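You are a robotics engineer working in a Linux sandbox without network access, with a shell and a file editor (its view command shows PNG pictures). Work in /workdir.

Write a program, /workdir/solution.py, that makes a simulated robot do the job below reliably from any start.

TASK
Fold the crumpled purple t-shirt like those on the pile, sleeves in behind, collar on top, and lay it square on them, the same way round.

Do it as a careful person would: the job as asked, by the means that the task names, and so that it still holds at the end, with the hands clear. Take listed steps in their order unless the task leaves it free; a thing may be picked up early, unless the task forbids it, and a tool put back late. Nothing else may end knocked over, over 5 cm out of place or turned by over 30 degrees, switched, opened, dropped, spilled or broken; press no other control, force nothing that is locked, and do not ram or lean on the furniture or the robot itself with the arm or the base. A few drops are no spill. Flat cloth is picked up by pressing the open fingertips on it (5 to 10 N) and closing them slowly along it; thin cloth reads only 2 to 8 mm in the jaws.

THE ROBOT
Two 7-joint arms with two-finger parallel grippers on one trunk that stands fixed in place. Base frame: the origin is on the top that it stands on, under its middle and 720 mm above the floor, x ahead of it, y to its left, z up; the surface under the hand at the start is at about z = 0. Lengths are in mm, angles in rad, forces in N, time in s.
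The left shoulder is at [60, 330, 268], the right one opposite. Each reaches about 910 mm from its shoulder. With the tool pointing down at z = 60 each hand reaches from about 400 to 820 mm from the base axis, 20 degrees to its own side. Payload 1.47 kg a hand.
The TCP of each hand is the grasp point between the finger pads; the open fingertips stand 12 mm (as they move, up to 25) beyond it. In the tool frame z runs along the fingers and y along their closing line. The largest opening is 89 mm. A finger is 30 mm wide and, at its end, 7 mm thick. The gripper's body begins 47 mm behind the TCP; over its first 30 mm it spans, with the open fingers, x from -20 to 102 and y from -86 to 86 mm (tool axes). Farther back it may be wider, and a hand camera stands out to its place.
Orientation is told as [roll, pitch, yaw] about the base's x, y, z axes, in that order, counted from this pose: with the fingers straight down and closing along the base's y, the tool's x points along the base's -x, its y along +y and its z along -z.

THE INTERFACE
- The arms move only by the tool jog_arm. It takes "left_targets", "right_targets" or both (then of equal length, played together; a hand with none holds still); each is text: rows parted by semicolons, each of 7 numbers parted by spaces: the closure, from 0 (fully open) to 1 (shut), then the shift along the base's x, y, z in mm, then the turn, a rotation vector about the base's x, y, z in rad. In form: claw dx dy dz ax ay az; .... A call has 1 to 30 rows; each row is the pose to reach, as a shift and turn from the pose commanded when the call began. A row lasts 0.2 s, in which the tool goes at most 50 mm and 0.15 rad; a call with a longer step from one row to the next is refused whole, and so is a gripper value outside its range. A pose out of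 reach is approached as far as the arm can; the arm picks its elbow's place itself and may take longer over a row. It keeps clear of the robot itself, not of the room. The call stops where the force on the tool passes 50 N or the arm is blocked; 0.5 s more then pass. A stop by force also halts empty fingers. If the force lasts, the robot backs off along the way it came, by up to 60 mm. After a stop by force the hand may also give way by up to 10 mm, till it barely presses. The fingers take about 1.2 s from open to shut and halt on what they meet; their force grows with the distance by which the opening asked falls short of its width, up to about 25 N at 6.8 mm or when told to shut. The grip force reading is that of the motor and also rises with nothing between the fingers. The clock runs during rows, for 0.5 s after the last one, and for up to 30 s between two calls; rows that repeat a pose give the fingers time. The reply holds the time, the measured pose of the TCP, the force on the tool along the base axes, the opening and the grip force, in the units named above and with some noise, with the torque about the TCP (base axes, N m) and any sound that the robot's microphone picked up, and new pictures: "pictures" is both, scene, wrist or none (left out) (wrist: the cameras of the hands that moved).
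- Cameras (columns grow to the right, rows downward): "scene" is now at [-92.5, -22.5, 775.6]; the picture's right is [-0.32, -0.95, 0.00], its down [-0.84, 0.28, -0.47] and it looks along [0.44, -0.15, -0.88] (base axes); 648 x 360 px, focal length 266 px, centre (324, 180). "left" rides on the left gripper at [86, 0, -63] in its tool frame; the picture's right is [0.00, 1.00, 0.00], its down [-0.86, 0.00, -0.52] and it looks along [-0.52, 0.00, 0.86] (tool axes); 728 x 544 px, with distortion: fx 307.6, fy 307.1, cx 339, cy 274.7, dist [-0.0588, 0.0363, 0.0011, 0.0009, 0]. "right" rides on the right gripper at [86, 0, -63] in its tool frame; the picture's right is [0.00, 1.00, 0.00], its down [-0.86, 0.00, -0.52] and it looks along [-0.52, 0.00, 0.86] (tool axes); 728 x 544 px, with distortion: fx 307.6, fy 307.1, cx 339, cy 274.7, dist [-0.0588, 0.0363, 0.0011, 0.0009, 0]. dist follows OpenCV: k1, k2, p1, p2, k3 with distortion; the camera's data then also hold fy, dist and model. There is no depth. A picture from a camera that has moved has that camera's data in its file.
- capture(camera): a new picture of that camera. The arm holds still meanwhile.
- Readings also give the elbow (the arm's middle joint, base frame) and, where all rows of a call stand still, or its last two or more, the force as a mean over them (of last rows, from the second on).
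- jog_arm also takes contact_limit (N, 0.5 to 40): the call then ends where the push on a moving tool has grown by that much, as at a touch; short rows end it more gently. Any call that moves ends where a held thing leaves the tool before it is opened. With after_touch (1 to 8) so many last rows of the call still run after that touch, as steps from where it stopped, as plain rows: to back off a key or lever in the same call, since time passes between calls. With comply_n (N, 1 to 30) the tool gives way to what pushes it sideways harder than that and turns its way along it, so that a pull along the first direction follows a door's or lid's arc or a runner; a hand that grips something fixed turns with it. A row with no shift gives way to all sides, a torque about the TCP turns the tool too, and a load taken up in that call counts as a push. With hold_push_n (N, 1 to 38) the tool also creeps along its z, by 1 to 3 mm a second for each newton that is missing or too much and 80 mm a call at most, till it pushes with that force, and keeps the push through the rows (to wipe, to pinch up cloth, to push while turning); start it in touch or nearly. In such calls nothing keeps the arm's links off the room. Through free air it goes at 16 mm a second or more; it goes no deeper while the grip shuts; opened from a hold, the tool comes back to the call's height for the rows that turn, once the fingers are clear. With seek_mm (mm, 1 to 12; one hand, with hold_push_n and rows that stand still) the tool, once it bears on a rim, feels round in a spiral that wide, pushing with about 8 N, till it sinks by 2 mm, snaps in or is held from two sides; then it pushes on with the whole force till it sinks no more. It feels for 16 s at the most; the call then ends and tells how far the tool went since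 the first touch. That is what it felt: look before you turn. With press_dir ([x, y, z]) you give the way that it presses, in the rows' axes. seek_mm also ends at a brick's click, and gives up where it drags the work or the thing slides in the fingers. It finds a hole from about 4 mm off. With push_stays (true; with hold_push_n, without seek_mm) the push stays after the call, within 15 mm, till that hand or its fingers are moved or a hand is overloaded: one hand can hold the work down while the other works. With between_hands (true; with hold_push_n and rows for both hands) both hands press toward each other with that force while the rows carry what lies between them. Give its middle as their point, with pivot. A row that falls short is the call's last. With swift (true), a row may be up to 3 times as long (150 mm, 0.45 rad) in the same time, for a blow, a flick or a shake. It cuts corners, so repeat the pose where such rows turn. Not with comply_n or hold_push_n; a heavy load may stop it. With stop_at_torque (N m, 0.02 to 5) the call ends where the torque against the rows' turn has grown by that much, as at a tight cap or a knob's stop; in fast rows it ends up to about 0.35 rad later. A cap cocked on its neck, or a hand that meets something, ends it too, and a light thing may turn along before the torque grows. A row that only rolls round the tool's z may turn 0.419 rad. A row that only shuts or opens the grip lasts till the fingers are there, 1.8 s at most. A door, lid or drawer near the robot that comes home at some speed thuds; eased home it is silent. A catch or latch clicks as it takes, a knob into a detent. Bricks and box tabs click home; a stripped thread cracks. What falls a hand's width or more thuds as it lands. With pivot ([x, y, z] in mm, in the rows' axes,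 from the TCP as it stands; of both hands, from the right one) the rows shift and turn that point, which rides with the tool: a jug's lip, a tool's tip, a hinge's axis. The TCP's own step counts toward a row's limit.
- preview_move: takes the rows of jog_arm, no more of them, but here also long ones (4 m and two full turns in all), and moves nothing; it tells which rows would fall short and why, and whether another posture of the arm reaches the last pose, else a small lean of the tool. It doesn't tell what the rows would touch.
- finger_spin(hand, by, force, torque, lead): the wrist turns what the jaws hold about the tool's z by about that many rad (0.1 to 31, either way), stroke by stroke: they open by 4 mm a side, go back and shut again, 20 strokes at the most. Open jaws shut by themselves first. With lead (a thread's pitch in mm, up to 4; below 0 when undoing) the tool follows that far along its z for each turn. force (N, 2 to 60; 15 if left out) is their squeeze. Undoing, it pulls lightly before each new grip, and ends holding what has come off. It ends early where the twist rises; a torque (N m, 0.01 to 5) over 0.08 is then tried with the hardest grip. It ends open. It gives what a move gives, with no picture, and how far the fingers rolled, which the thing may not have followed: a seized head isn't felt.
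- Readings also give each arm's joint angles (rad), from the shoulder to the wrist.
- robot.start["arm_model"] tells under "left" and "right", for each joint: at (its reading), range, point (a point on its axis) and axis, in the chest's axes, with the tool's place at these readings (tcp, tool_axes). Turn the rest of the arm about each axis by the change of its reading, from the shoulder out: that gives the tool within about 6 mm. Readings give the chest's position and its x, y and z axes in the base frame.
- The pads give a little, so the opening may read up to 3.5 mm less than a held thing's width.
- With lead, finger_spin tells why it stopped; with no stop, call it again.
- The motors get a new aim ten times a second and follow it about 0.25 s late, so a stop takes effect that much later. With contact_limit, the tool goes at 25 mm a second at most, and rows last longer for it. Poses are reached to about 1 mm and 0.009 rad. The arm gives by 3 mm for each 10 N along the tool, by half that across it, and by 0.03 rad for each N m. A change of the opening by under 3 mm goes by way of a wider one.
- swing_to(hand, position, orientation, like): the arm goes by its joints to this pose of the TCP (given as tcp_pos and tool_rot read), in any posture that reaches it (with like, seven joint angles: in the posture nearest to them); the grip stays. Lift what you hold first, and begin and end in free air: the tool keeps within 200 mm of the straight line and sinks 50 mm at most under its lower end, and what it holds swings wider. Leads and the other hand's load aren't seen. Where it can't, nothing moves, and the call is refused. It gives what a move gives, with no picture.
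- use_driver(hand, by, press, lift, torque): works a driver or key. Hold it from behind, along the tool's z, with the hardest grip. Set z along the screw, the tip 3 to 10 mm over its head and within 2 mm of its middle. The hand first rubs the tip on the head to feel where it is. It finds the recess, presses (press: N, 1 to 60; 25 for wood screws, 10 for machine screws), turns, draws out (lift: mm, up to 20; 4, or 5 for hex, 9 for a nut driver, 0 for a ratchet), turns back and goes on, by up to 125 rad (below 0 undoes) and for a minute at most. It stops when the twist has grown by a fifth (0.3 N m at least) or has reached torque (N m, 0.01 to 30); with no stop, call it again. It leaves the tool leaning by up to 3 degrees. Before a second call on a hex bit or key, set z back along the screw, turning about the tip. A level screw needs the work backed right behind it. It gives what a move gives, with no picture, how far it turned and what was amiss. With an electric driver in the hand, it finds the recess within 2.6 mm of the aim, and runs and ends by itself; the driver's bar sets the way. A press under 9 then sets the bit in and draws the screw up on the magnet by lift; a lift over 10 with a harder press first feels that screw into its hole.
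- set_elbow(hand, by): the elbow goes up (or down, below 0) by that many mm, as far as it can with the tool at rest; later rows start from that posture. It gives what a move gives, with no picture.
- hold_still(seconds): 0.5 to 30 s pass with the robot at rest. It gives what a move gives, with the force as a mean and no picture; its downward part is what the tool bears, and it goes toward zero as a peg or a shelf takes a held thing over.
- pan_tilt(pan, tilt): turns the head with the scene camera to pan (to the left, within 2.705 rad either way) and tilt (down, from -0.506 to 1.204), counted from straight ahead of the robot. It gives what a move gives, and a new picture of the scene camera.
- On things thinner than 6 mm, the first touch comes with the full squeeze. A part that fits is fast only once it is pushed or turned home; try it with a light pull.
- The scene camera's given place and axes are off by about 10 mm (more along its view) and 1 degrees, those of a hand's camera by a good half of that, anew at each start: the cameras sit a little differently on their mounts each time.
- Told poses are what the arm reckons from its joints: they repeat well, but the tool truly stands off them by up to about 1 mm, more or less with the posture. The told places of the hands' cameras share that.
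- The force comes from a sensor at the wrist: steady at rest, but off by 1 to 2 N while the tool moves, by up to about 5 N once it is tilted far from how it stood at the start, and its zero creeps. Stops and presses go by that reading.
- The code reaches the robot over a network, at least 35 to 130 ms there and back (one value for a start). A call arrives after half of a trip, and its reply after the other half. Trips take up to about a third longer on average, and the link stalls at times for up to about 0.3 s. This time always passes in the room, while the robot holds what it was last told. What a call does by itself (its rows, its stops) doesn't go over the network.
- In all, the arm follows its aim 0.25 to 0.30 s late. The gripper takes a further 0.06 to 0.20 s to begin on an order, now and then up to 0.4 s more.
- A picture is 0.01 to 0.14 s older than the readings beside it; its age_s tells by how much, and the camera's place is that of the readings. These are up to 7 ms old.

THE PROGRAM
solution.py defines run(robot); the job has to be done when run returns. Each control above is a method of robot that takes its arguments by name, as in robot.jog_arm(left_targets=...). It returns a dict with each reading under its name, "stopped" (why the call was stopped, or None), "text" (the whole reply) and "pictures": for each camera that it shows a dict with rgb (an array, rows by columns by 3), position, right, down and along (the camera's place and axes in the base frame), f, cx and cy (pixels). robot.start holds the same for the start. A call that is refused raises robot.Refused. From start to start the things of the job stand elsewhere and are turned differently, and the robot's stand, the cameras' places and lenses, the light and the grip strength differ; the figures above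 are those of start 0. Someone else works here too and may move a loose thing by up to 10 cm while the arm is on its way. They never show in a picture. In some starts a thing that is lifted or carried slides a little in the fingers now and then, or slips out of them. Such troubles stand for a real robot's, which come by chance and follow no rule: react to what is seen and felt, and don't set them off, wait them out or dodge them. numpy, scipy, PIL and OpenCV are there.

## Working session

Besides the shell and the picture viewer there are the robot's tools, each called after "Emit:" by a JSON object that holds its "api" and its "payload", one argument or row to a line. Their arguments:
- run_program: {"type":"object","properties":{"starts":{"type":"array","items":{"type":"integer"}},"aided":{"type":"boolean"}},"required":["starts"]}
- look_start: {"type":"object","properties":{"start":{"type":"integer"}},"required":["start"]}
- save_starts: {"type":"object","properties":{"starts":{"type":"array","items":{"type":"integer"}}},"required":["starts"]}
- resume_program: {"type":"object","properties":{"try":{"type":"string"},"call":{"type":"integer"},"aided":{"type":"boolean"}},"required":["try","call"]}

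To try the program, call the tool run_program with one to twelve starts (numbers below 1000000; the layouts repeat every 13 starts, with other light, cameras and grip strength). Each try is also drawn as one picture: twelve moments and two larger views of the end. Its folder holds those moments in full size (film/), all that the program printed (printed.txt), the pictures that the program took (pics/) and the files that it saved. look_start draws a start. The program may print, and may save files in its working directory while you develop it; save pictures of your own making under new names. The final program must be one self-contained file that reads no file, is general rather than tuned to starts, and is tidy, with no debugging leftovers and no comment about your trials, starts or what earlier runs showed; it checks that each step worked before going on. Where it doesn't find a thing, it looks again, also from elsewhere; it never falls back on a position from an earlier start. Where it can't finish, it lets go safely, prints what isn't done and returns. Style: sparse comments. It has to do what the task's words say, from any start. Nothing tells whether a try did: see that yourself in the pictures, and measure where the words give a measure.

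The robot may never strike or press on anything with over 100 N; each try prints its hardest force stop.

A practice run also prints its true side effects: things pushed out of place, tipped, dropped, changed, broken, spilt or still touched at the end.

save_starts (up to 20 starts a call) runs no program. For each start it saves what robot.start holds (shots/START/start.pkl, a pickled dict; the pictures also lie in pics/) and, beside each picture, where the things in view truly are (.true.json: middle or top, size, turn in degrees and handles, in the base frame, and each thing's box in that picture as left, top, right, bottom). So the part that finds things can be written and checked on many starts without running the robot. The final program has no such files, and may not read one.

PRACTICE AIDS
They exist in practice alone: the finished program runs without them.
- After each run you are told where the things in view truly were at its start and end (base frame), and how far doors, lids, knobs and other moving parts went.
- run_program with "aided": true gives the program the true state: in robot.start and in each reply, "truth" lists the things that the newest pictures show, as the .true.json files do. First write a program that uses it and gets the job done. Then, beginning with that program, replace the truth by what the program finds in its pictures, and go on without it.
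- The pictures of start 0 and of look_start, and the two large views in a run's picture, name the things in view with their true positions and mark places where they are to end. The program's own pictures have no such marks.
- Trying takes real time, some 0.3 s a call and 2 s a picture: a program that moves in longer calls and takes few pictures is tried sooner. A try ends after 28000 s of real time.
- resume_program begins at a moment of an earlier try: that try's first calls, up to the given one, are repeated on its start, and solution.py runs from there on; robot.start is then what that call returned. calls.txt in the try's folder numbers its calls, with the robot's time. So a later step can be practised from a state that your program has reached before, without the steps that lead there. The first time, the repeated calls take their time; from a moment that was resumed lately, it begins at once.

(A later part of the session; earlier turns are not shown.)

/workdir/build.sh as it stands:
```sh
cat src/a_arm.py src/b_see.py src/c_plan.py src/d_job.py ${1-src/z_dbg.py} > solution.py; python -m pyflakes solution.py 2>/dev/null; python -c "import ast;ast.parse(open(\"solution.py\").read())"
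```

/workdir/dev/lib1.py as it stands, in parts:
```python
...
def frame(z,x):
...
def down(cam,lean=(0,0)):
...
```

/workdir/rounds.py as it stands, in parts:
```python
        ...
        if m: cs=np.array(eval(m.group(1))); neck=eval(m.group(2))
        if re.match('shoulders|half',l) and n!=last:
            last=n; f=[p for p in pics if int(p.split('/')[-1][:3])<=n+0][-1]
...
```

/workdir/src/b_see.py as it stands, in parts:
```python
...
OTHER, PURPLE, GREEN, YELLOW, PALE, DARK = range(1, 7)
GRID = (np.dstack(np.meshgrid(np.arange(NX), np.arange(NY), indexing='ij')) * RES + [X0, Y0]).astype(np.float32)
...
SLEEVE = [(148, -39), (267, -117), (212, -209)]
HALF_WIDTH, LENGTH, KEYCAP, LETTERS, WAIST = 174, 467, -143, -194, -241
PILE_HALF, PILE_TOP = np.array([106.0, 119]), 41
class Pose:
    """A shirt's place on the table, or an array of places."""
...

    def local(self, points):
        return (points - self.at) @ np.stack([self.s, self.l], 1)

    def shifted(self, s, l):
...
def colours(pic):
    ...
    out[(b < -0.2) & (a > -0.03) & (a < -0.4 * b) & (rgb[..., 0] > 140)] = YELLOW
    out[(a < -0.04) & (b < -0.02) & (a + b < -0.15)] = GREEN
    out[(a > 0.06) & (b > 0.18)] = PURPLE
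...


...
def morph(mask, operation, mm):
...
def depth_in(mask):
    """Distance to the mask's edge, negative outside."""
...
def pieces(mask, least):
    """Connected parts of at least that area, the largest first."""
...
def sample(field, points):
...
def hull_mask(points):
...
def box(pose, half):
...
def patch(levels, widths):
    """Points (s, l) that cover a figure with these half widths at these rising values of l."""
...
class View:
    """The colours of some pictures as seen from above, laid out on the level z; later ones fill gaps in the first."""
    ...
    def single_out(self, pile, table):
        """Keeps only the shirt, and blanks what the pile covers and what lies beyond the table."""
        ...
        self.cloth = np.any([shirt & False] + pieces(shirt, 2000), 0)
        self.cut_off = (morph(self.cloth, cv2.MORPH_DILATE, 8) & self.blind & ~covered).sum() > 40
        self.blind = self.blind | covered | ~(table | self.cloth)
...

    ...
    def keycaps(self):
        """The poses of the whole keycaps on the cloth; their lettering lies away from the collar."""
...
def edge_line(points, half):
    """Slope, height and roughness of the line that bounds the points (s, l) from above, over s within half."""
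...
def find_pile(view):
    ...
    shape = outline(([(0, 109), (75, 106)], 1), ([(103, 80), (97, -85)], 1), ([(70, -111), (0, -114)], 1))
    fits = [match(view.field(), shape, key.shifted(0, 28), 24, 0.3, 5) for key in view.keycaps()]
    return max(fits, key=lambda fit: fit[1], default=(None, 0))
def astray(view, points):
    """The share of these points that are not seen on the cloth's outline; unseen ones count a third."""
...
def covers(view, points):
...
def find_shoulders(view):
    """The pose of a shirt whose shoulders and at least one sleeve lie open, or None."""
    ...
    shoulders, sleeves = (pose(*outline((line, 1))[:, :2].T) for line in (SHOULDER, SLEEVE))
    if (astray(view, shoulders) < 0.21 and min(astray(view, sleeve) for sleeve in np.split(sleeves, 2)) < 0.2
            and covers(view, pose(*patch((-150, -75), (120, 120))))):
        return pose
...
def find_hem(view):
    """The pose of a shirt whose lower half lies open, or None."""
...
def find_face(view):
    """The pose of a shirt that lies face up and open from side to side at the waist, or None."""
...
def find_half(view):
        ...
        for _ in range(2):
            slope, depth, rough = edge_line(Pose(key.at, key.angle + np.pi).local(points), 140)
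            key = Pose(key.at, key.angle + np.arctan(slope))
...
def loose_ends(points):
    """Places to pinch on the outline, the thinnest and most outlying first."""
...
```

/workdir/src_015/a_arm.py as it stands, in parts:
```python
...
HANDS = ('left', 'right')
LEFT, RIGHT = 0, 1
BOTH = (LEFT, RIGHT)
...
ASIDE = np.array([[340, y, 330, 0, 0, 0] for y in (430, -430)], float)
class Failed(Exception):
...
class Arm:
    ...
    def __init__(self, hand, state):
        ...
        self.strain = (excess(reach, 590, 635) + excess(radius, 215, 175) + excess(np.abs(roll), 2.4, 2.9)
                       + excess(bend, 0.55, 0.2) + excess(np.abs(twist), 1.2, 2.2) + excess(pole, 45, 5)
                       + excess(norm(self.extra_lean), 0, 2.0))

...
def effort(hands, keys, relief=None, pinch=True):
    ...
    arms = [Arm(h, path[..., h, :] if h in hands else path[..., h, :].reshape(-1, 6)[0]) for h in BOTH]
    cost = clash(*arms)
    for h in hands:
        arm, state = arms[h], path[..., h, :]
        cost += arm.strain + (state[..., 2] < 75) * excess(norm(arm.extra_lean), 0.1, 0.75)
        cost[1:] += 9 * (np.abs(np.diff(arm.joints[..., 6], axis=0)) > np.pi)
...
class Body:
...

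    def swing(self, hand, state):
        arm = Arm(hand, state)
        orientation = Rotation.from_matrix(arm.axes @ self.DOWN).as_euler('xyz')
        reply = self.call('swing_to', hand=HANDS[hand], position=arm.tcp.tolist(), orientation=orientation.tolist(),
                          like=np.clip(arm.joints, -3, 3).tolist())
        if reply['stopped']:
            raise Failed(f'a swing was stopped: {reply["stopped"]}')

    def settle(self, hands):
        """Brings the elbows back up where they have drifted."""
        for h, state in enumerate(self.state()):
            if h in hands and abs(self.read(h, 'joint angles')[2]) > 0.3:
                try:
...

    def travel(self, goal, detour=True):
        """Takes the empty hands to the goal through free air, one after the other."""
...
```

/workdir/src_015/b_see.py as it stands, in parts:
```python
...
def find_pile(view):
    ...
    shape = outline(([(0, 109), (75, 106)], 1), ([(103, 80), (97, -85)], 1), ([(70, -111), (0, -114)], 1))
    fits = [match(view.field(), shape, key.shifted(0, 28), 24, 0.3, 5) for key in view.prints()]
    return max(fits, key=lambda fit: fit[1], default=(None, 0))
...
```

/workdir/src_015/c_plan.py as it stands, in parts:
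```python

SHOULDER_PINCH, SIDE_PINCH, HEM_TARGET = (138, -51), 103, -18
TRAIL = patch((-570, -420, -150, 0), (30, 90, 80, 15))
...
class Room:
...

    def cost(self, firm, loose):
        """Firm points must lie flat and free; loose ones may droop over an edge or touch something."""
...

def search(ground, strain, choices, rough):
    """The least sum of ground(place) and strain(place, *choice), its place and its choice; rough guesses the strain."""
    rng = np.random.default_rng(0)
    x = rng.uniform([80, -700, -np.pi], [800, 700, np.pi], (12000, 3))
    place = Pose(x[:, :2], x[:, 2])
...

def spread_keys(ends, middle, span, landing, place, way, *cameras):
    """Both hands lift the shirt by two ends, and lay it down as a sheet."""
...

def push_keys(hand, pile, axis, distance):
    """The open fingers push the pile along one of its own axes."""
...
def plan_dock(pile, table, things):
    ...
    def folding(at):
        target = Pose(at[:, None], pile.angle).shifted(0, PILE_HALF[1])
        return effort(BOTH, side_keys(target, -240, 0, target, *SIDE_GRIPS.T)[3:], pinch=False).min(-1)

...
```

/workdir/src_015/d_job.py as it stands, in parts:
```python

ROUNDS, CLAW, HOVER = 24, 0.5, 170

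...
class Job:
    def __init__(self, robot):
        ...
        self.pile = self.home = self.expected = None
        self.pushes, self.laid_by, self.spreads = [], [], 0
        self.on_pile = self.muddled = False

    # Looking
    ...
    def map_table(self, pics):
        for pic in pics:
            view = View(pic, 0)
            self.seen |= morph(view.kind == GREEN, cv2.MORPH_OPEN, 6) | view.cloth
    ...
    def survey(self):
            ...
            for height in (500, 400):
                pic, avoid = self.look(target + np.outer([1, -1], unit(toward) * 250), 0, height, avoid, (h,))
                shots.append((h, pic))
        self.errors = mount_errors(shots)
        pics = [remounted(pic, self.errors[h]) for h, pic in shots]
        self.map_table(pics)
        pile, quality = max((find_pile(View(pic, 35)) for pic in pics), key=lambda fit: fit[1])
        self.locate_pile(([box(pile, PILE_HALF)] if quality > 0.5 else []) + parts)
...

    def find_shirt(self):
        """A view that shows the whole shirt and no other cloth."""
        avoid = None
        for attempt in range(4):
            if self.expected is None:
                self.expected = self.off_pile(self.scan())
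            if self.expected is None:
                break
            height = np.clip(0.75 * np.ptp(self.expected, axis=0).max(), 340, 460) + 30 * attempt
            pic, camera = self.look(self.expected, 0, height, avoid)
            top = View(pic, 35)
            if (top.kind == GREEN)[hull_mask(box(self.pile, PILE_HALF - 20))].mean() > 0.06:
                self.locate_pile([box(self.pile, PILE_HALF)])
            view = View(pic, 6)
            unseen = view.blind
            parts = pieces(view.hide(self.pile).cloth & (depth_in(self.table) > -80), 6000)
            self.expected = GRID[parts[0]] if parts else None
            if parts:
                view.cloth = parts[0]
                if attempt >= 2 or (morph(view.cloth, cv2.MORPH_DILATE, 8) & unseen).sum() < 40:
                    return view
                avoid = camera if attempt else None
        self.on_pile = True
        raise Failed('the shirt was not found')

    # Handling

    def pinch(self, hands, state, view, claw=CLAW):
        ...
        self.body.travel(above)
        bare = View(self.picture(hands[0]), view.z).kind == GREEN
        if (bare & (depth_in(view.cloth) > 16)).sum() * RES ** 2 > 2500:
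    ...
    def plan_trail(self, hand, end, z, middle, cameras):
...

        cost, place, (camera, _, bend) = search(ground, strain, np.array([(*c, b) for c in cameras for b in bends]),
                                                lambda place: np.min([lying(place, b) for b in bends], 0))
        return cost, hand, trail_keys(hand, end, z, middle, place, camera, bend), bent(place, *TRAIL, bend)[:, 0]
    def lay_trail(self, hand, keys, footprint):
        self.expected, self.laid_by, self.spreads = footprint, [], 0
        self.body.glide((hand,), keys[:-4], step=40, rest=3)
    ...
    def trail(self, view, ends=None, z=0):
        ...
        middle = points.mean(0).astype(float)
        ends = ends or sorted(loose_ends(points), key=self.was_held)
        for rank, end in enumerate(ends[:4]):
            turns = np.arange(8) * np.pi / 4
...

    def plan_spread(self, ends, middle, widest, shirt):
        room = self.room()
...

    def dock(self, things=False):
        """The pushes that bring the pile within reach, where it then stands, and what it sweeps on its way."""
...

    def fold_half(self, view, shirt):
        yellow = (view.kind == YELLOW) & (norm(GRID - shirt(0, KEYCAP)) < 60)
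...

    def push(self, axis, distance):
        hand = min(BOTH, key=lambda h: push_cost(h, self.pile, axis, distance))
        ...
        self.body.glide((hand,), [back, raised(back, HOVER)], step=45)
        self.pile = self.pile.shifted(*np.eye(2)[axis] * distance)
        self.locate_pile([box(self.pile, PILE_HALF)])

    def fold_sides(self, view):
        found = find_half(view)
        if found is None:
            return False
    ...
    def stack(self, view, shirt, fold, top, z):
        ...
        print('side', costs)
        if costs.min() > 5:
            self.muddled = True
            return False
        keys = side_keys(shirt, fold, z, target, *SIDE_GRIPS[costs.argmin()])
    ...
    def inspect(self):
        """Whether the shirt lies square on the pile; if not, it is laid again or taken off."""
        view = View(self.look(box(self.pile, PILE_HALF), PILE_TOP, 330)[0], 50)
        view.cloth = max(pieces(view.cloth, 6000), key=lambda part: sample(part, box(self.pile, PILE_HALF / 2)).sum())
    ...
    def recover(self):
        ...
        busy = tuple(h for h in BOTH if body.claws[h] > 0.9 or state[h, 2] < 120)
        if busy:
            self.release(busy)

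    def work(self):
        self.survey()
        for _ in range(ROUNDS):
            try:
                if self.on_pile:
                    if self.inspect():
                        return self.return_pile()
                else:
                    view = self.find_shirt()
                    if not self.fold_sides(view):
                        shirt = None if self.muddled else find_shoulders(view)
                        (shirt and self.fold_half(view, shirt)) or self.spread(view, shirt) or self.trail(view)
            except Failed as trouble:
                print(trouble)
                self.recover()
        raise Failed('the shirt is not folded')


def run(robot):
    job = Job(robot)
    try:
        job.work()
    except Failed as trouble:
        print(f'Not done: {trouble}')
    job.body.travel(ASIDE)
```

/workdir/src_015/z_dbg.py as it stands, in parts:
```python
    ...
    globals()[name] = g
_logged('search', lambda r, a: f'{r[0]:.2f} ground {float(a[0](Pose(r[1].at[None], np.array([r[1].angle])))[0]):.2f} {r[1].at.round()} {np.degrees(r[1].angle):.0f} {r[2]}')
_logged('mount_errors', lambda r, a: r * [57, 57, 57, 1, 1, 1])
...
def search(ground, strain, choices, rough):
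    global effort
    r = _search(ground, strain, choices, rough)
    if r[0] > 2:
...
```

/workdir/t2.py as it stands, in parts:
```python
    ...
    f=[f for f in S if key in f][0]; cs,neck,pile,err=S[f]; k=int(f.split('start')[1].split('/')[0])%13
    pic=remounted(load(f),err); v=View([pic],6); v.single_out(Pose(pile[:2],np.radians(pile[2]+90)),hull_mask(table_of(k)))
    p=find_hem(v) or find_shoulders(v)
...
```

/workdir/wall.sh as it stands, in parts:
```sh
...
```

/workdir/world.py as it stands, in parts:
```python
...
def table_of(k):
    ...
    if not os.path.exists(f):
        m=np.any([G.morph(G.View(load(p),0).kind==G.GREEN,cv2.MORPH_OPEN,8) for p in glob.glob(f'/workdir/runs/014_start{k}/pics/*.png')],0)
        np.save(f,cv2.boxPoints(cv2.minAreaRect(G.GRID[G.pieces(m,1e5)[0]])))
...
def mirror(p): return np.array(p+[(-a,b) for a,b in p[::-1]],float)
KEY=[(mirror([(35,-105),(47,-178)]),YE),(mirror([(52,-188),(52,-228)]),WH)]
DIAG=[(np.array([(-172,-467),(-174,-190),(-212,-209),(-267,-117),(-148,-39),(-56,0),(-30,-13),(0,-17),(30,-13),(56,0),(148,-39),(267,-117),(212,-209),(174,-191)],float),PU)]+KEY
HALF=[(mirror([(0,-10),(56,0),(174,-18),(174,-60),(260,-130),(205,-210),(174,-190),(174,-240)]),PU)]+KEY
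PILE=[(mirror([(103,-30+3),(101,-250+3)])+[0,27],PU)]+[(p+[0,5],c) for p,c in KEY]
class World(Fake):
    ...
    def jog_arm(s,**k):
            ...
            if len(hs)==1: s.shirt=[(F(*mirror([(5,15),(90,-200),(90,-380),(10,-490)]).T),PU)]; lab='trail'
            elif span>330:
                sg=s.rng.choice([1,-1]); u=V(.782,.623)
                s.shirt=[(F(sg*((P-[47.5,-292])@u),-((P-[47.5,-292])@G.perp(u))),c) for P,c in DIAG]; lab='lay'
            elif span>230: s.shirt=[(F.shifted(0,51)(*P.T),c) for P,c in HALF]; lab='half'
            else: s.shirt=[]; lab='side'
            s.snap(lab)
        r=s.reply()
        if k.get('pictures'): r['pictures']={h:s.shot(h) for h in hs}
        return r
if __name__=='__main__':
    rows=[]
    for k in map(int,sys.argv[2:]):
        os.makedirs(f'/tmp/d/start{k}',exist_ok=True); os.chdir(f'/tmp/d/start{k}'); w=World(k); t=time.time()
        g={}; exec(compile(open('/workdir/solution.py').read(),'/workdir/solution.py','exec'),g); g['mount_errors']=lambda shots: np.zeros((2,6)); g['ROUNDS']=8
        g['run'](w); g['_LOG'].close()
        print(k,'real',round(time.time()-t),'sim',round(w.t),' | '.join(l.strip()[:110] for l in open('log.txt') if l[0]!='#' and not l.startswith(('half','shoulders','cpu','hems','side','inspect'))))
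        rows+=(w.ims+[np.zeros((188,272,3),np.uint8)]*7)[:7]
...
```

View /workdir/v/a.png

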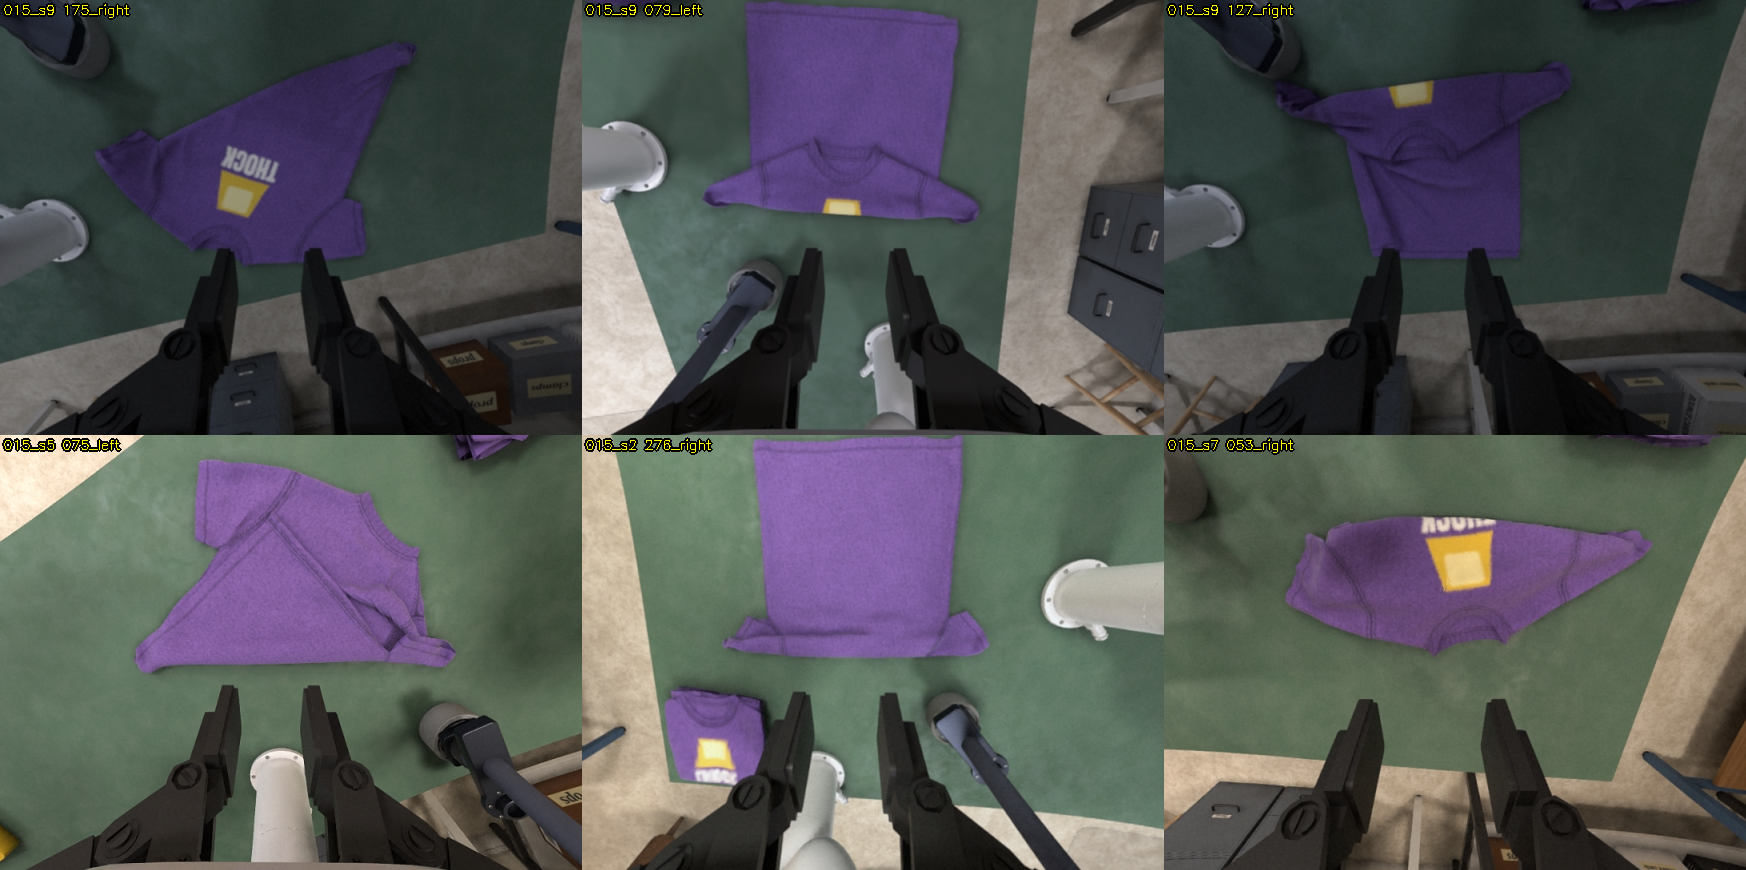

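```bash
cd /workdir && python - <<'E'
s=open('src/b_see.py').read()
s=s.replace("out[(a < -0.04) & (b < -0.02) & (a + b < -0.15)] = GREEN","out[(a < -0.04) & (b < -0.02) & (a + b < -0.15) | (a < -0.14) & (b < 0.08)] = GREEN")
s=s.replace("self.cut_off = (morph(self.cloth, cv2.MORPH_DILATE, 8) & self.blind & ~covered).sum() > 40","self.cuts = pieces(morph(self.cloth, cv2.MORPH_DILATE, 8) & self.blind & ~covered, 160)")
s=s.replace("""    if (astray(view, shoulders) < 0.21 and""","""    print(astray(view, shoulders), [astray(view, sleeve) for sleeve in np.split(sleeves, 2)], sample(view.depth, pose(np.array([-56,0,56]),np.array([-5,-5,-5]))), covers(view, pose(*patch((-150, -75), (120, 120)))))
    if (astray(view, shoulders) < 0.21 and""")
open('src/b_see.py','w').write(s)
E
(python trec.py 0 & python trec.py 1; wait; python trec2.py "s2 256" "s2 491" "s9 268" "s1 118" "s1 182" "s12 088" "s2 075" "s2 144" "s2 204" "s2 294" "s2 355" "s2 436" "s4 077" "s4 138" "s5 187" "s5 414" "s7 053" "s7 103" "s7 128" "s8 112" "s9 194" "s9 175" "s5 075" "s5 119" "s10 087" "s9 215" "s9 099") 2>&1 | tail -30
```

```text
15s1 118 0.07 [0.69 0.  ] [ 7.19 -6.39  4.  ] 1.0
15s1 182 0.00 [0.38 0.  ] [ 2.8  -8.39  2.8 ] 1.0
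15s10 087 0.20 [0.   0.38] [ 7.19  2.   10.  ] 1.0
15s12 088 0.15 [0.48 0.06] [-22.4  -2.    2. ] 1.0
15s2 075 0.00 [0.   0.19] [ 2.8  -2.    4.39] 1.0
15s2 144 0.00 [0.71 0.05] [  2.8 -12.    5.6] 1.0
15s2 204 0.00 [0.43 0.14] [ 5.6 -8.   5.6] 1.0
15s2 256 0.13 [0.38 0.14] [ -8.    -8.79 -10.  ] 1.0
15s2 294 0.00 [0.   0.38] [ 4. -8.  2.] 1.0
15s2 355 0.00 [0.71 0.  ] [  2.8 -10.    5.6] 1.0
15s2 436 0.04 [0.06 0.3 ] [  5.6  -10.39   7.19] 1.0
15s2 491 0.17 [0.62 0.19] [-15.18  -8.    -2.  ] 1.0
15s4 077 0.00 [0.49 0.  ] [ 4.39 -4.39  2.  ] 1.0
15s4 138 0.10 [0.   0.38] [ 4.39 -2.   -2.  ] 1.0
15s5 075 0.23 [0.81 0.38] [  4.   -10.39   2.  ] 1.0
15s5 119 0.20 [0.05 0.78] [ 2.   -9.99  4.39] 0.0
15s5 187 0.07 [0.   0.39] [ 2.8  -7.19  4.  ] 1.0
15s5 414 0.00 [0.   0.31] [ 7.19 -7.19  6.  ] 1.0
15s7 053 0.00 [0.14 0.57] [ 4.   -6.39  6.  ] 1.0
15s7 103 0.13 [0.   0.32] [ 4.  -8.   5.6] 1.0
15s7 128 0.01 [0.07 0.3 ] [ 4.39 -8.    7.19] 1.0
15s8 112 0.00 [0.  0.1] [ 6.   -8.39  4.  ] 1.0
15s9 099 0.27 [0.57 0.4 ] [-9.99 -9.99 -2.  ] 0.0
15s9 175 0.04 [0.24 0.34] [  4.   -15.59   5.6 ] 1.0
15s9 194 0.00 [0.45 0.  ] [ 5.6  -8.    4.39] 1.0
15s9 215 0.00 [0.9 0.1] [ 5.6  -8.79 -2.  ] 0.0
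15s9 268 0.20 [0.19 1.  ] [ -2.   -23.18   8.  ] 1.0
{'face': 2, 'hem': 8, 'sh': 21, 'none': 131}
```

```bash
cd /workdir && python - <<'E'
import re
s=open('src/b_see.py').read()
s=re.sub(r"    print\(astray\(view, shoulders\).*\n","",s)
s=s.replace("""    if (astray(view, shoulders) < 0.21 and min(astray(view, sleeve) for sleeve in np.split(sleeves, 2)) < 0.2
            and covers(view, pose(*patch((-150, -75), (120, 120))))):""","""    if (astray(view, shoulders) < 0.19 and min(astray(view, sleeve) for sleeve in np.split(sleeves, 2)) < 0.25
            and covers(view, pose(*patch((-150, -75), (120, 120)))) and covers(view, pose([-56, 56], -5))):""")
s=s.replace("174, 467, -143, -194, -241","174, 467, -143, -194, -244")
s=s.replace("""        self.cuts = pieces(morph(self.cloth, cv2.MORPH_DILATE, 8) & self.blind & ~covered, 160)
        self.blind = self.blind | covered | ~(table | self.cloth)
        self.depth = depth_in(self.cloth)
""","""        self.cuts = pieces(morph(self.cloth, cv2.MORPH_DILATE, 8) & self.blind & table & ~covered, 160)
        self.blind = self.blind | covered | ~(table | self.cloth)
        self.depth = depth_in(self.cloth)
        return self
""")
s=s.replace("""    def local(self, points):""","""    def reversed(self):
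        return Pose(self.at, self.angle + np.pi)

    def local(self, points):""")
s=s.replace("edge_line(Pose(key.at, key.angle + np.pi).local(points), 140)","edge_line(key.reversed().local(points), 140)")
open('src/b_see.py','w').write(s)

s=open('src/a_arm.py').read()
s=s.replace("""                       + excess(bend, 0.55, 0.2) + excess(np.abs(twist), 1.2, 2.2) + excess(pole, 45, 5)
                       + excess(norm(self.extra_lean), 0, 2.0))""","""                       + excess(bend, 0.55, 0.2) + excess(np.abs(twist), 1.2, 2.2) + 2 * excess(pole, 45, 5)
                       + excess(norm(self.extra_lean), 0, 2.0) + excess(norm((tip - shoulder)[..., :2]), 200, 155)
                       + excess(self.joints[..., 0], 1.2, 1.55))""")
s=s.replace("""    cost = clash(*arms)
    for h in hands:""","""    cost = clash(*arms)
    if len(hands) == 2:
        cost += excess(np.abs(axis_of(path[..., LEFT, :2], path[..., RIGHT, :2]) - np.pi / 2), 1.3, 1.9)
    for h in hands:""")
a=s.index("    def swing(self, hand, state):"); b=s.index("    def travel(self")
s=s[:a]+'''    def swing(self, hand, state):
        arm = Arm(hand, state)
        orientation = Rotation.from_matrix(arm.axes @ self.DOWN).as_euler('xyz')
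        try:
            reply = self.call('swing_to', hand=HANDS[hand], position=arm.tcp.tolist(),
                              orientation=orientation.tolist(), like=np.clip(arm.joints, -3, 3).tolist())
        except Failed:
            reply = self.glide((hand,), [np.array([state, state])], step=45)
        if reply['stopped']:
            raise Failed(f'a swing was stopped: {reply["stopped"]}')

'''+s[b:]
open('src/a_arm.py','w').write(s)

s=open('src/c_plan.py').read()
a=s.index("SHOULDER_PINCH, SIDE"); b=s.index("TURNS =")
s=s[:a]+'''SHOULDER_PINCH, HEM_PINCH, WAIST_PINCH, SIDE_PINCH = (128, -54), (150, -448), (153, WAIST), 110
TRAIL = patch((-570, -420, -150, 0), (30, 90, 80, 15))
SPREAD = (np.array([[-1], [1]]) * [228, 189, 150, 140, 70, 0, 90]).reshape(-1, 1), np.tile(
    [-135, -223, -280, -350, -345, -300, -260], 2)[:, None]
MIDRIFF = patch((WAIST - 25, WAIST + 25), (HALF_WIDTH, HALF_WIDTH))
FLAT = patch((-LENGTH, -230, -210, -117, -39, 0), (HALF_WIDTH, HALF_WIDTH, 212, 267, 148, 56))
HALVED, SLEEVES = patch((-250, 0), (HALF_WIDTH, HALF_WIDTH)), patch((-205, -120, -50), (212, 262, HALF_WIDTH))
'''+s[b:]
s=s.replace("def search(ground, strain, choices, rough):","def search(rng, ground, strain, choices, rough):").replace("    rng = np.random.default_rng(0)\n","")
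a=s.index("def spread_keys("); b=s.index("def push_keys(")
s=s[:a]+'''def lay_keys(ends, middle, span, length, relief, place, way, *cameras):
    """Both hands lift the shirt by two spots until that length hangs free, and lay it down as a sheet."""
    centre, half = (ends[0] + ends[1]) / 2, (ends[0] - ends[1]) / 2
    top, slack = length + 85, min(span / norm(2 * half), 1)
    lift = [either(way, at + k * half, at - k * half, z, cameras, ease=ease) for at, k, z, ease in
            ((centre, 1, 0, 0), ((centre + middle) / 2, slack, 0.43 * top, 0.5), (middle, slack, top, 1))]
    across = np.where(place.s[..., 1] < 0, -span / 2, span / 2)
    first = relief(place(0, -length))
    last = np.max([relief(place(k * across, l)) for k in (-1, -0.5, 0, 0.5, 1) for l in (0, -50)], 0)
    lay = ((-length - 15, top), (-length - 15, length + 25 + first), (25 - length, length - 40 + first),
           (-last, 18 + last))
    return lift + [two(place(across, l), place(-across, l), z, cameras) for l, z in lay]


def turned_over(place, way):
    """Whether lay_keys turns the shirt over, if the first of its ends is at +s with the cloth toward -l."""
    return (way > 0) == (place.s[..., 1] < 0)


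def pinch_effort(place, spots, room):
    """The effort of pinching the two spots (s, l) of a shirt laid at each of these places."""
    a, b = (place(*spot)[..., None, :] for spot in spots)
    return np.minimum(effort(BOTH, [either(GRIPS[:, 0], a, b, 0, GRIPS.T[1:])], room.relief).min(-1), 4)


def mirrored(spot):
    return spot, (-spot[0], spot[1])


def side_keys(shirt, fold, z, target, side, way, *cameras):
    """Both hands lift the halved shirt along one side's crease; laid down to and fro, both sides end underneath."""
    def key(pose, s, z, ease=0):
        return either(way, pose(side * s, -48), pose(side * s, fold + 22), z, cameras, ease=ease)
    lay = ((45, 400), (45, 365), (-150, 165), (88, 16))
    return ([key(shirt, *k) for k in ((SIDE_PINCH, z), (90, z + 100), (0, PILE_TOP + 400, 1))]
            + [key(target, s, PILE_TOP + height) for s, height in lay])


'''+s[b:]
s=s.replace("side_keys(target, -240,","side_keys(target, WAIST,")
open('src/c_plan.py','w').write(s)

s=open('src/d_job.py').read()
s=s.replace("ROUNDS, CLAW, HOVER = 24, 0.5, 170","ROUNDS, CLAW, HOVER, HARDEST = 9, 0.5, 170, 2.8")
s=s.replace("""        self.pushes, self.laid_by, self.spreads = [], [], 0
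        self.on_pile = self.muddled = False
""","""        self.pushes, self.laid_by = [], []
        self.on_pile = self.trailed = False
        self.rng = np.random.default_rng(0)
""")
s=s.replace("View(pic, ","View([pic], ")
s=s.replace("""                pic, avoid = self.look(target + np.outer([1, -1], unit(toward) * 250), 0, height, avoid, (h,))
                shots.append((h, pic))
""","""                try:
                    pic, avoid = self.look(target + np.outer([1, -1], unit(toward) * 250), 0, height, avoid, (h,))
                    shots.append((h, pic))
                except Failed as trouble:
                    print(trouble)
""")
a=s.index("    def find_shirt(self):"); b=s.index("    # Handling")
s=s[:a]+'''    def find_shirt(self):
        """A view that shows the whole shirt and no other cloth."""
        free = self.table & ~morph(self.things, cv2.MORPH_DILATE, 12)
        for _ in range(3):
            if self.expected is None:
                self.expected = self.off_pile(self.scan())
            if self.expected is None:
                break
            pics, points = [], self.expected
            for height in (np.clip(0.9 * np.ptp(points, axis=0).max(), 340, 520), 420, 420):
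                pics.append(self.look(points, 0, height)[0])
                if (View(pics[-1:], 35).kind == GREEN)[hull_mask(box(self.pile, PILE_HALF - 20))].mean() > 0.06:
                    self.locate_pile([box(self.pile, PILE_HALF)])
                view = View(pics, 6).single_out(self.pile, free)
                if not view.cuts:
                    break
                points = GRID[view.cuts[0]]
            self.expected = GRID[view.cloth] if view.cloth.any() else None
            if self.expected is not None:
                return view
        raise Failed('the shirt was not found')

'''+s[b:]
s=s.replace("View(self.picture(hands[0]), view.z)","View([self.picture(hands[0])], view.z)")
s=s.replace("""        cost, place, (camera, _, bend) = search(ground, strain, np.array([(*c, b) for c in cameras for b in bends]),
                                                lambda place: np.min([lying(place, b) for b in bends], 0))""","""        choices = np.array([(*camera, bend) for camera in cameras for bend in bends])
        cost, place, (camera, _, bend) = search(self.rng, ground, strain, choices,
                                                lambda place: np.min([lying(place, b) for b in bends], 0))""")
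s=s.replace("self.expected, self.laid_by, self.spreads = footprint, [], 0","self.expected, self.laid_by, self.trailed = footprint, [], True")
s=s.replace("""        ends = ends or sorted(loose_ends(points), key=self.was_held)
""","""        ends = ends or loose_ends(points)[:5]
        if self.trailed:
            ends = sorted(self.rng.permutation(ends), key=self.was_held)
""")
a=s.index("    def plan_spread("); b=s.index("    def dock(self")
s=s[:a]+'''    def plan_spread(self, ends, middle, widest):
        room = self.room()
        sheet = patch((-230, -135, 0), (185, 228, widest / 2))
        cases = [[(215 * k, -138), (12 * k, -298)] for k in (1, -1)] + [mirrored((150, -305))]

        def ground(place):
            return (room.cost(place(*SPREAD), place(*sheet)) + norm(place(0, -200) - middle) / 3000
                    + room.drop_risk(middle, place(0, -365)) + room.drop_risk(place(-200, -365), place(200, -365)))

        def rough(place):
            return (awkward(place(widest / 2, 0), place(-widest / 2, 0))
                    + np.mean([awkward(place(*a), place(*b)) for a, b in cases], 0))

        def strain(place, *choice):
            return (1.5 * effort(BOTH, lay_keys(ends, middle, widest, 350, room.relief, place, *choice), room.relief)
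                    + np.mean([pinch_effort(place, spots, room) for spots in cases], 0))

        return search(self.rng, ground, strain, TURNS, rough)[1:]

    def spread(self, view):
        """Lifts the shirt by two far ends, draws it taut and lays it down."""
        points, relief = GRID[view.cloth], self.room().relief
        middle = points.mean(0).astype(float)
        chords = [ends for ends in itertools.combinations(loose_ends(points), 2)
                  if norm(ends[0] - ends[1]) > 350 and not all(map(self.was_held, ends))]
        for ends in sorted(chords, key=lambda e: 30 * awkward(*e) - norm(e[0] - e[1]))[:2]:
            span = 0.97 * norm(ends[0] - ends[1])
            widest = max(span, min(span + 130, 545))
            place, choice = self.plan_spread(ends, middle, widest)
            keys = lay_keys(ends, middle, span, 350, relief, place, *choice)
            if effort(BOTH, keys, relief) < HARDEST:
                break
        else:
            return False
        self.pinch(BOTH, keys[0], view)
        self.expected = place(*patch((-350, 0), (150, 280)))[:, 0]
        self.body.glide(BOTH, keys[1:4], step=38, rest=4)
        slack = self.pull()
        while span < widest - 5 and self.pull() < slack + 0.7:
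            span = min(span + 20, widest)
            keys = lay_keys(ends, middle, span, 350, relief, place, *choice)
            self.body.glide(BOTH, keys[3:4], rest=2)
        self.body.glide(BOTH, keys[4:])
        self.release(BOTH)
        self.laid_by = keys[-1][:, :2]
        return True

    def lay(self, view, keys, footprint):
        self.pinch(BOTH, keys[0], view)
        self.expected, self.laid_by = footprint[:, 0], []
        self.body.glide(BOTH, keys[1:4], step=36, rest=4)
        self.body.glide(BOTH, keys[4:], step=30)
        self.release(BOTH)
        return True

    def plan_flat(self, shirt, spot, face_up):
        """Lifts the shirt by the spot and its mirror image at the shoulders or the hem; face_up is a likelihood."""
        room, (s, l) = self.room(), spot
        by_hem = l < WAIST
        ends = [shirt(*spot) for spot in mirrored(spot)][::-1 if by_hem else 1]
        length, middle = -l if by_hem else LENGTH + l, shirt(0, WAIST)

        def laid(place):
            return (place.reversed() if by_hem else place).shifted(0, -l)

        def ground(place):
            return (room.cost(laid(place)(*MIDRIFF), laid(place)(*FLAT)) + norm(laid(place)(0, WAIST) - middle) / 3000
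                    + room.drop_risk(middle, place(0, -length)))

        def rough(place):
            return awkward(place(s, 0), place(-s, 0)) + awkward(*(laid(place)(*p) for p in mirrored(WAIST_PINCH)))

        def keys(place, *choice):
            return lay_keys(ends, middle, 2 * s, length, room.relief, place, *choice)

        def strain(place, *choice):
            return (1.5 * effort(BOTH, keys(place, *choice), room.relief)
                    + pinch_effort(laid(place), mirrored(WAIST_PINCH), room)
                    + 2 * np.where(turned_over(place, choice[0]), face_up, 1 - face_up))

        cost, place, choice = search(self.rng, ground, strain, GRIPS, rough)
        return cost, keys(place, *choice), laid(place)(*FLAT)

    def flatten(self, view):
        """Lays the shirt out flat, face up if it can, once its shoulders or its hem lie open."""
        plans, room = [], self.room()
        shoulders, hem = find_shoulders(view), find_hem(view)
        if shoulders:
            key_seen = sample(view.kind == YELLOW, shoulders(*patch((KEYCAP - 25, KEYCAP + 35), (30, 30)))).mean()
            plans.append(self.plan_flat(shoulders, SHOULDER_PINCH, float(key_seen > 0.1)))
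        if hem:
            word_seen = sample(view.white, hem(*patch((LETTERS - 15, LETTERS + 15), (45, 45)))).mean()
            plans.append(self.plan_flat(hem, HEM_PINCH, float(word_seen > 0.25)))
        for _, keys, footprint in sorted(plans, key=lambda plan: plan[0]):
            if effort(BOTH, keys, room.relief) < HARDEST and room.bare(keys[0][:, :2]):
                return self.lay(view, keys, footprint)
        return False

'''+s[b:]
a=s.index("    def fold_half("); b=s.index("    def push(self")
s=s[:a]+'''    def fold_half(self, view):
        """Lifts the shirt by both sides of its waist, and lays it down with its lower half behind the chest."""
        shirt = find_face(view)
        if shirt is None:
            return False
        _, pile, swept = self.dock()
        room, target = self.room(swept), pile.shifted(0, PILE_HALF[1])
        ends, middle = [shirt(*spot) for spot in mirrored(WAIST_PINCH)][::-1], shirt(0, WAIST)
        onto = effort(BOTH, side_keys(target, WAIST, 0, target, *SIDE_GRIPS.T)[3:], pinch=False)
        choices = np.array([(*a, *b) for a in GRIPS[:3, 1:] for b in SIDE_GRIPS[np.argsort(onto)[:3]]])

        def laid(place):
            return place.reversed().shifted(0, -WAIST)

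        def ground(place):
            return (room.cost(laid(place)(*HALVED), laid(place)(*SLEEVES)) + norm(place.at - middle) / 3000
                    + room.drop_risk(middle, place(0, WAIST)))

        def keys(place, *cameras):
            way = np.where(turned_over(place, 1), -1, 1)
            return lay_keys(ends, middle, 2 * WAIST_PINCH[0], -WAIST, room.relief, place, way, *cameras)

        def strain(place, *choice):
            return (1.5 * effort(BOTH, keys(place, *choice[:2]), room.relief)
                    + effort(BOTH, side_keys(laid(place), WAIST, 0, target, *choice[2:])[:4]))

        _, place, choice = search(self.rng, ground, strain, choices, lambda p: awkward(p(150, -60), p(-150, -60)))
        if effort(BOTH, keys(place, *choice[:2]), room.relief) > HARDEST or not room.bare(np.array(ends)):
            return False
        return self.lay(view, keys(place, *choice[:2]), laid(place)(*patch((-250, 0), (260, 260))))

'''+s[b:]
s=s.replace("""        self.pile = self.pile.shifted(*np.eye(2)[axis] * distance)
        self.locate_pile([box(self.pile, PILE_HALF)])
""","""        self.pile = self.pile.shifted(*np.eye(2)[axis] * distance)
        try:
            self.locate_pile([box(self.pile, PILE_HALF)])
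        except Failed as trouble:
            print(trouble)
""")
s=s.replace("        self.muddled = False\n","").replace("""        if costs.min() > 5:
            self.muddled = True
""","""        if costs.min() > HARDEST + 1:
""")
s=s.replace("View(self.look(box(self.pile, PILE_HALF), PILE_TOP, 330)[0], 50)","View([self.look(box(self.pile, PILE_HALF), PILE_TOP, 330)[0]], 50)").replace("view.prints()","view.keycaps()")
a=s.index("    def work(self):")
s=s[:a]+'''    def work(self):
        """Each round takes the furthest step that the shirt's state allows and that hasn't kept failing."""
        self.survey()
        steps = ((self.fold_sides, 2), (self.fold_half, 2), (self.flatten, 3), (self.spread, 2), (self.trail, ROUNDS))
        tries = np.zeros(len(steps))
        for _ in range(ROUNDS):
            try:
                if not self.on_pile:
                    view = self.find_shirt()
                    for rank, (step, limit) in enumerate(steps):
                        tries[rank] += 1
                        if tries[rank] <= limit and step(view):
                            tries[:rank] = 0
                            break
                        tries[rank] -= 1
                if self.on_pile and self.inspect():
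                    return
            except Failed as trouble:
                print(trouble)
                self.recover()
        raise Failed('the shirt is not folded')


def run(robot):
    job = Job(robot)
    for stage in (job.work, job.return_pile, lambda: job.body.travel(ASIDE)):
        try:
            stage()
        except Failed as trouble:
            print(f'Not done: {trouble}')
'''
s=s.replace("""        if busy:
            self.release(busy)
""","""        for h in busy:
            try:
                self.release((h,))
            except Failed as trouble:
                print(trouble)
""")
open('src/d_job.py','w').write(s)

s=open('src/c_plan.py').read()
s=s.replace('''    def cost(self, firm, loose):''','''    def bare(self, points):
        return (sample(self.inside, points) > 5).all() and (sample(self.off_pile, points) > 18).all()

    def cost(self, firm, loose):''')
open('src/c_plan.py','w').write(s)

s=open('src/z_dbg.py').read()
s=s.replace("float(a[0](Pose","float(a[1](Pose").replace("def search(ground,","def search(rng, ground,").replace("_search(ground,","_search(rng, ground,")
s+='''
for _n in ('find_shoulders', 'find_hem', 'find_face'):
    _logged(_n, lambda r, a: r and f'{r.at.round()} {np.degrees(r.angle):.0f}')
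def _method(name):
    f = getattr(Job, name)
    def g(s, *a, **k):
        t = s.body.now['time']; r = f(s, *a, **k)
        if r: print('VIEW' if name == 'find_shirt' else 'DID', name, t, s.body.now['time'], len(r.eyes) if name == 'find_shirt' else '')
        return r
    setattr(Job, name, g)
for _n in ('find_shirt', 'trail', 'spread', 'flatten', 'fold_half', 'fold_sides'): _method(_n)
'''
open('src/z_dbg.py','w').write(s)
E
sed -i "s/re.match('shoulders|half',l)/re.match('VIEW',l)/" rounds.py
sed -i "s/View(load(p),0)/View([load(p)],0)/" world.py
sh build.sh
```

```text
(no output)
```

```bash
cd /workdir && python - <<'E'
s=open('world.py').read()
a=s.index("            elif span>330:"); b=s.index("            else: s.shirt=[]")
s=s[:a]+'''            elif span>330:
                sg=s.rng.choice([1,-1]); u=V(.782,.623); s.face=s.rng.random()<.5
                if s.rng.random()<.6: s.shirt=[(F(sg*((P-[47.5,-292])@u),-((P-[47.5,-292])@G.perp(u))),c) for P,c in DIAG[:3 if s.face else 1]]; lab='A'
                else: s.shirt=[(F(*mirror([(265,0),(265,-30),(174,-70),(174,-320)]).T),PU)]+([(F.shifted(0,145)(*P.T),c) for P,c in [(mirror([(41,-145),(47,-178)]),YE),KEY[1]]] if s.face else []); lab='B'
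                lab+=' up' if s.face else ' down'
            elif span>230:
                B=[p for hh,p in s.path if hh!=h]; m0=(A[0]+B[0])[:2]/2; top=max(p[2] for p in A); waist=top<420
                c0=s.shirt[0][0].mean(0); d0=(s.frame.l*-1) if waist else m0-c0
                cr=lambda a,b: a[0]*b[1]-a[1]*b[0]>0
                s.face^=cr(d0,A[0][:2]-m0)!=cr(d,A[-1][:2]-at)
                s.frame=F.reversed().shifted(0,244) if waist else F.shifted(0,54) if span<280 else F.reversed().shifted(0,448)
                s.shirt=[(s.frame(*P.T),c) for P,c in (HALF if waist else FLAT)[:3 if s.face else 1]]; lab=('half' if waist else 'flat')+(' up' if s.face else ' down')
'''+s[b:]
s=s.replace("KEY=[(mirror([(35,-105),(47,-178)]),YE),(mirror([(52,-188),(52,-228)]),WH)]","KEY=[(mirror([(35,-105),(47,-170)]),YE),(mirror([(50,-177),(50,-212)]),WH)]")
s=s.replace("PILE=[","FLAT=[(mirror([(0,-17),(30,-13),(56,0),(148,-39),(267,-117),(212,-209),(174,-191),(174,-467)]),PU)]+KEY\nPILE=[")
s=s.replace("(174,-240)]),PU)]+KEY","(174,-244)]),PU)]+KEY").replace("(mirror([(41,-145),(47,-178)]),YE)","(mirror([(41,-145),(47,-170)]),YE)")
s=s.replace("('half','shoulders','cpu','hems','side','inspect')","('half','find_','VIEW','cpu','hems','inspect')")
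open('world.py','w').write(s)
E
sh wall.sh
```

```text
1 real 8 sim 203 S 0.27 g 0.08  | S 0.15 g 0.09  | DID trail 32.7 53.3 | S 0.36 g 0.03  | DID spread 59.3 87.8 | S 0.48 g 0.06  | DID flatten 95.8 121.5 | S 0.95 g 0.06  | DID fold_half 133.5 153.3 | side [18.12 26.52 22.24 10.57  0.84 10.51 18.37 25.08 22.93 10.04  5.09  9.97] | DID fold_sides 161.3 192.6
4 real 8 sim 202 S 0.18 g 0.05  | S 0.17 g 0.07  | DID trail 32.7 53.5 | S 0.46 g 0.02  | DID spread 59.5 87.8 | S 0.45 g 0.08  | DID flatten 95.8 122.5 | S 0.53 g 0.08  | DID fold_half 134.5 154.9 | side [18.13 26.98 19.27 10.53 10.55  0.38 31.2  46.29 31.23 10.53 10.51  0.33] | DID fold_sides 162.9 192.4
8 real 14 sim 284 S 0.36 g 0.04  | S 0.24 g 0.02  | DID trail 26.7 49.2 | S 2.41 g 1.19  | why | DID spread 55.2 80.3 | S 1.84 g 1.36  | DID flatten 88.3 112.0 | S 2.19 g 1.34  | why | DID spread 120.0 142.0 | S 1.92 g 1.40  | DID flatten 150.0 173.7 | S 1.45 g 1.20  | DID flatten 181.7 206.3 | S 1.07 g 0.29  | DID fold_half 216.3 238.7 | side [11.62 21.14 10.35 11.25  0.67 11.24 10.4  20.72 10.36 11.26  1.35 11.21] | DID fold_sides 246.7 274.5
```

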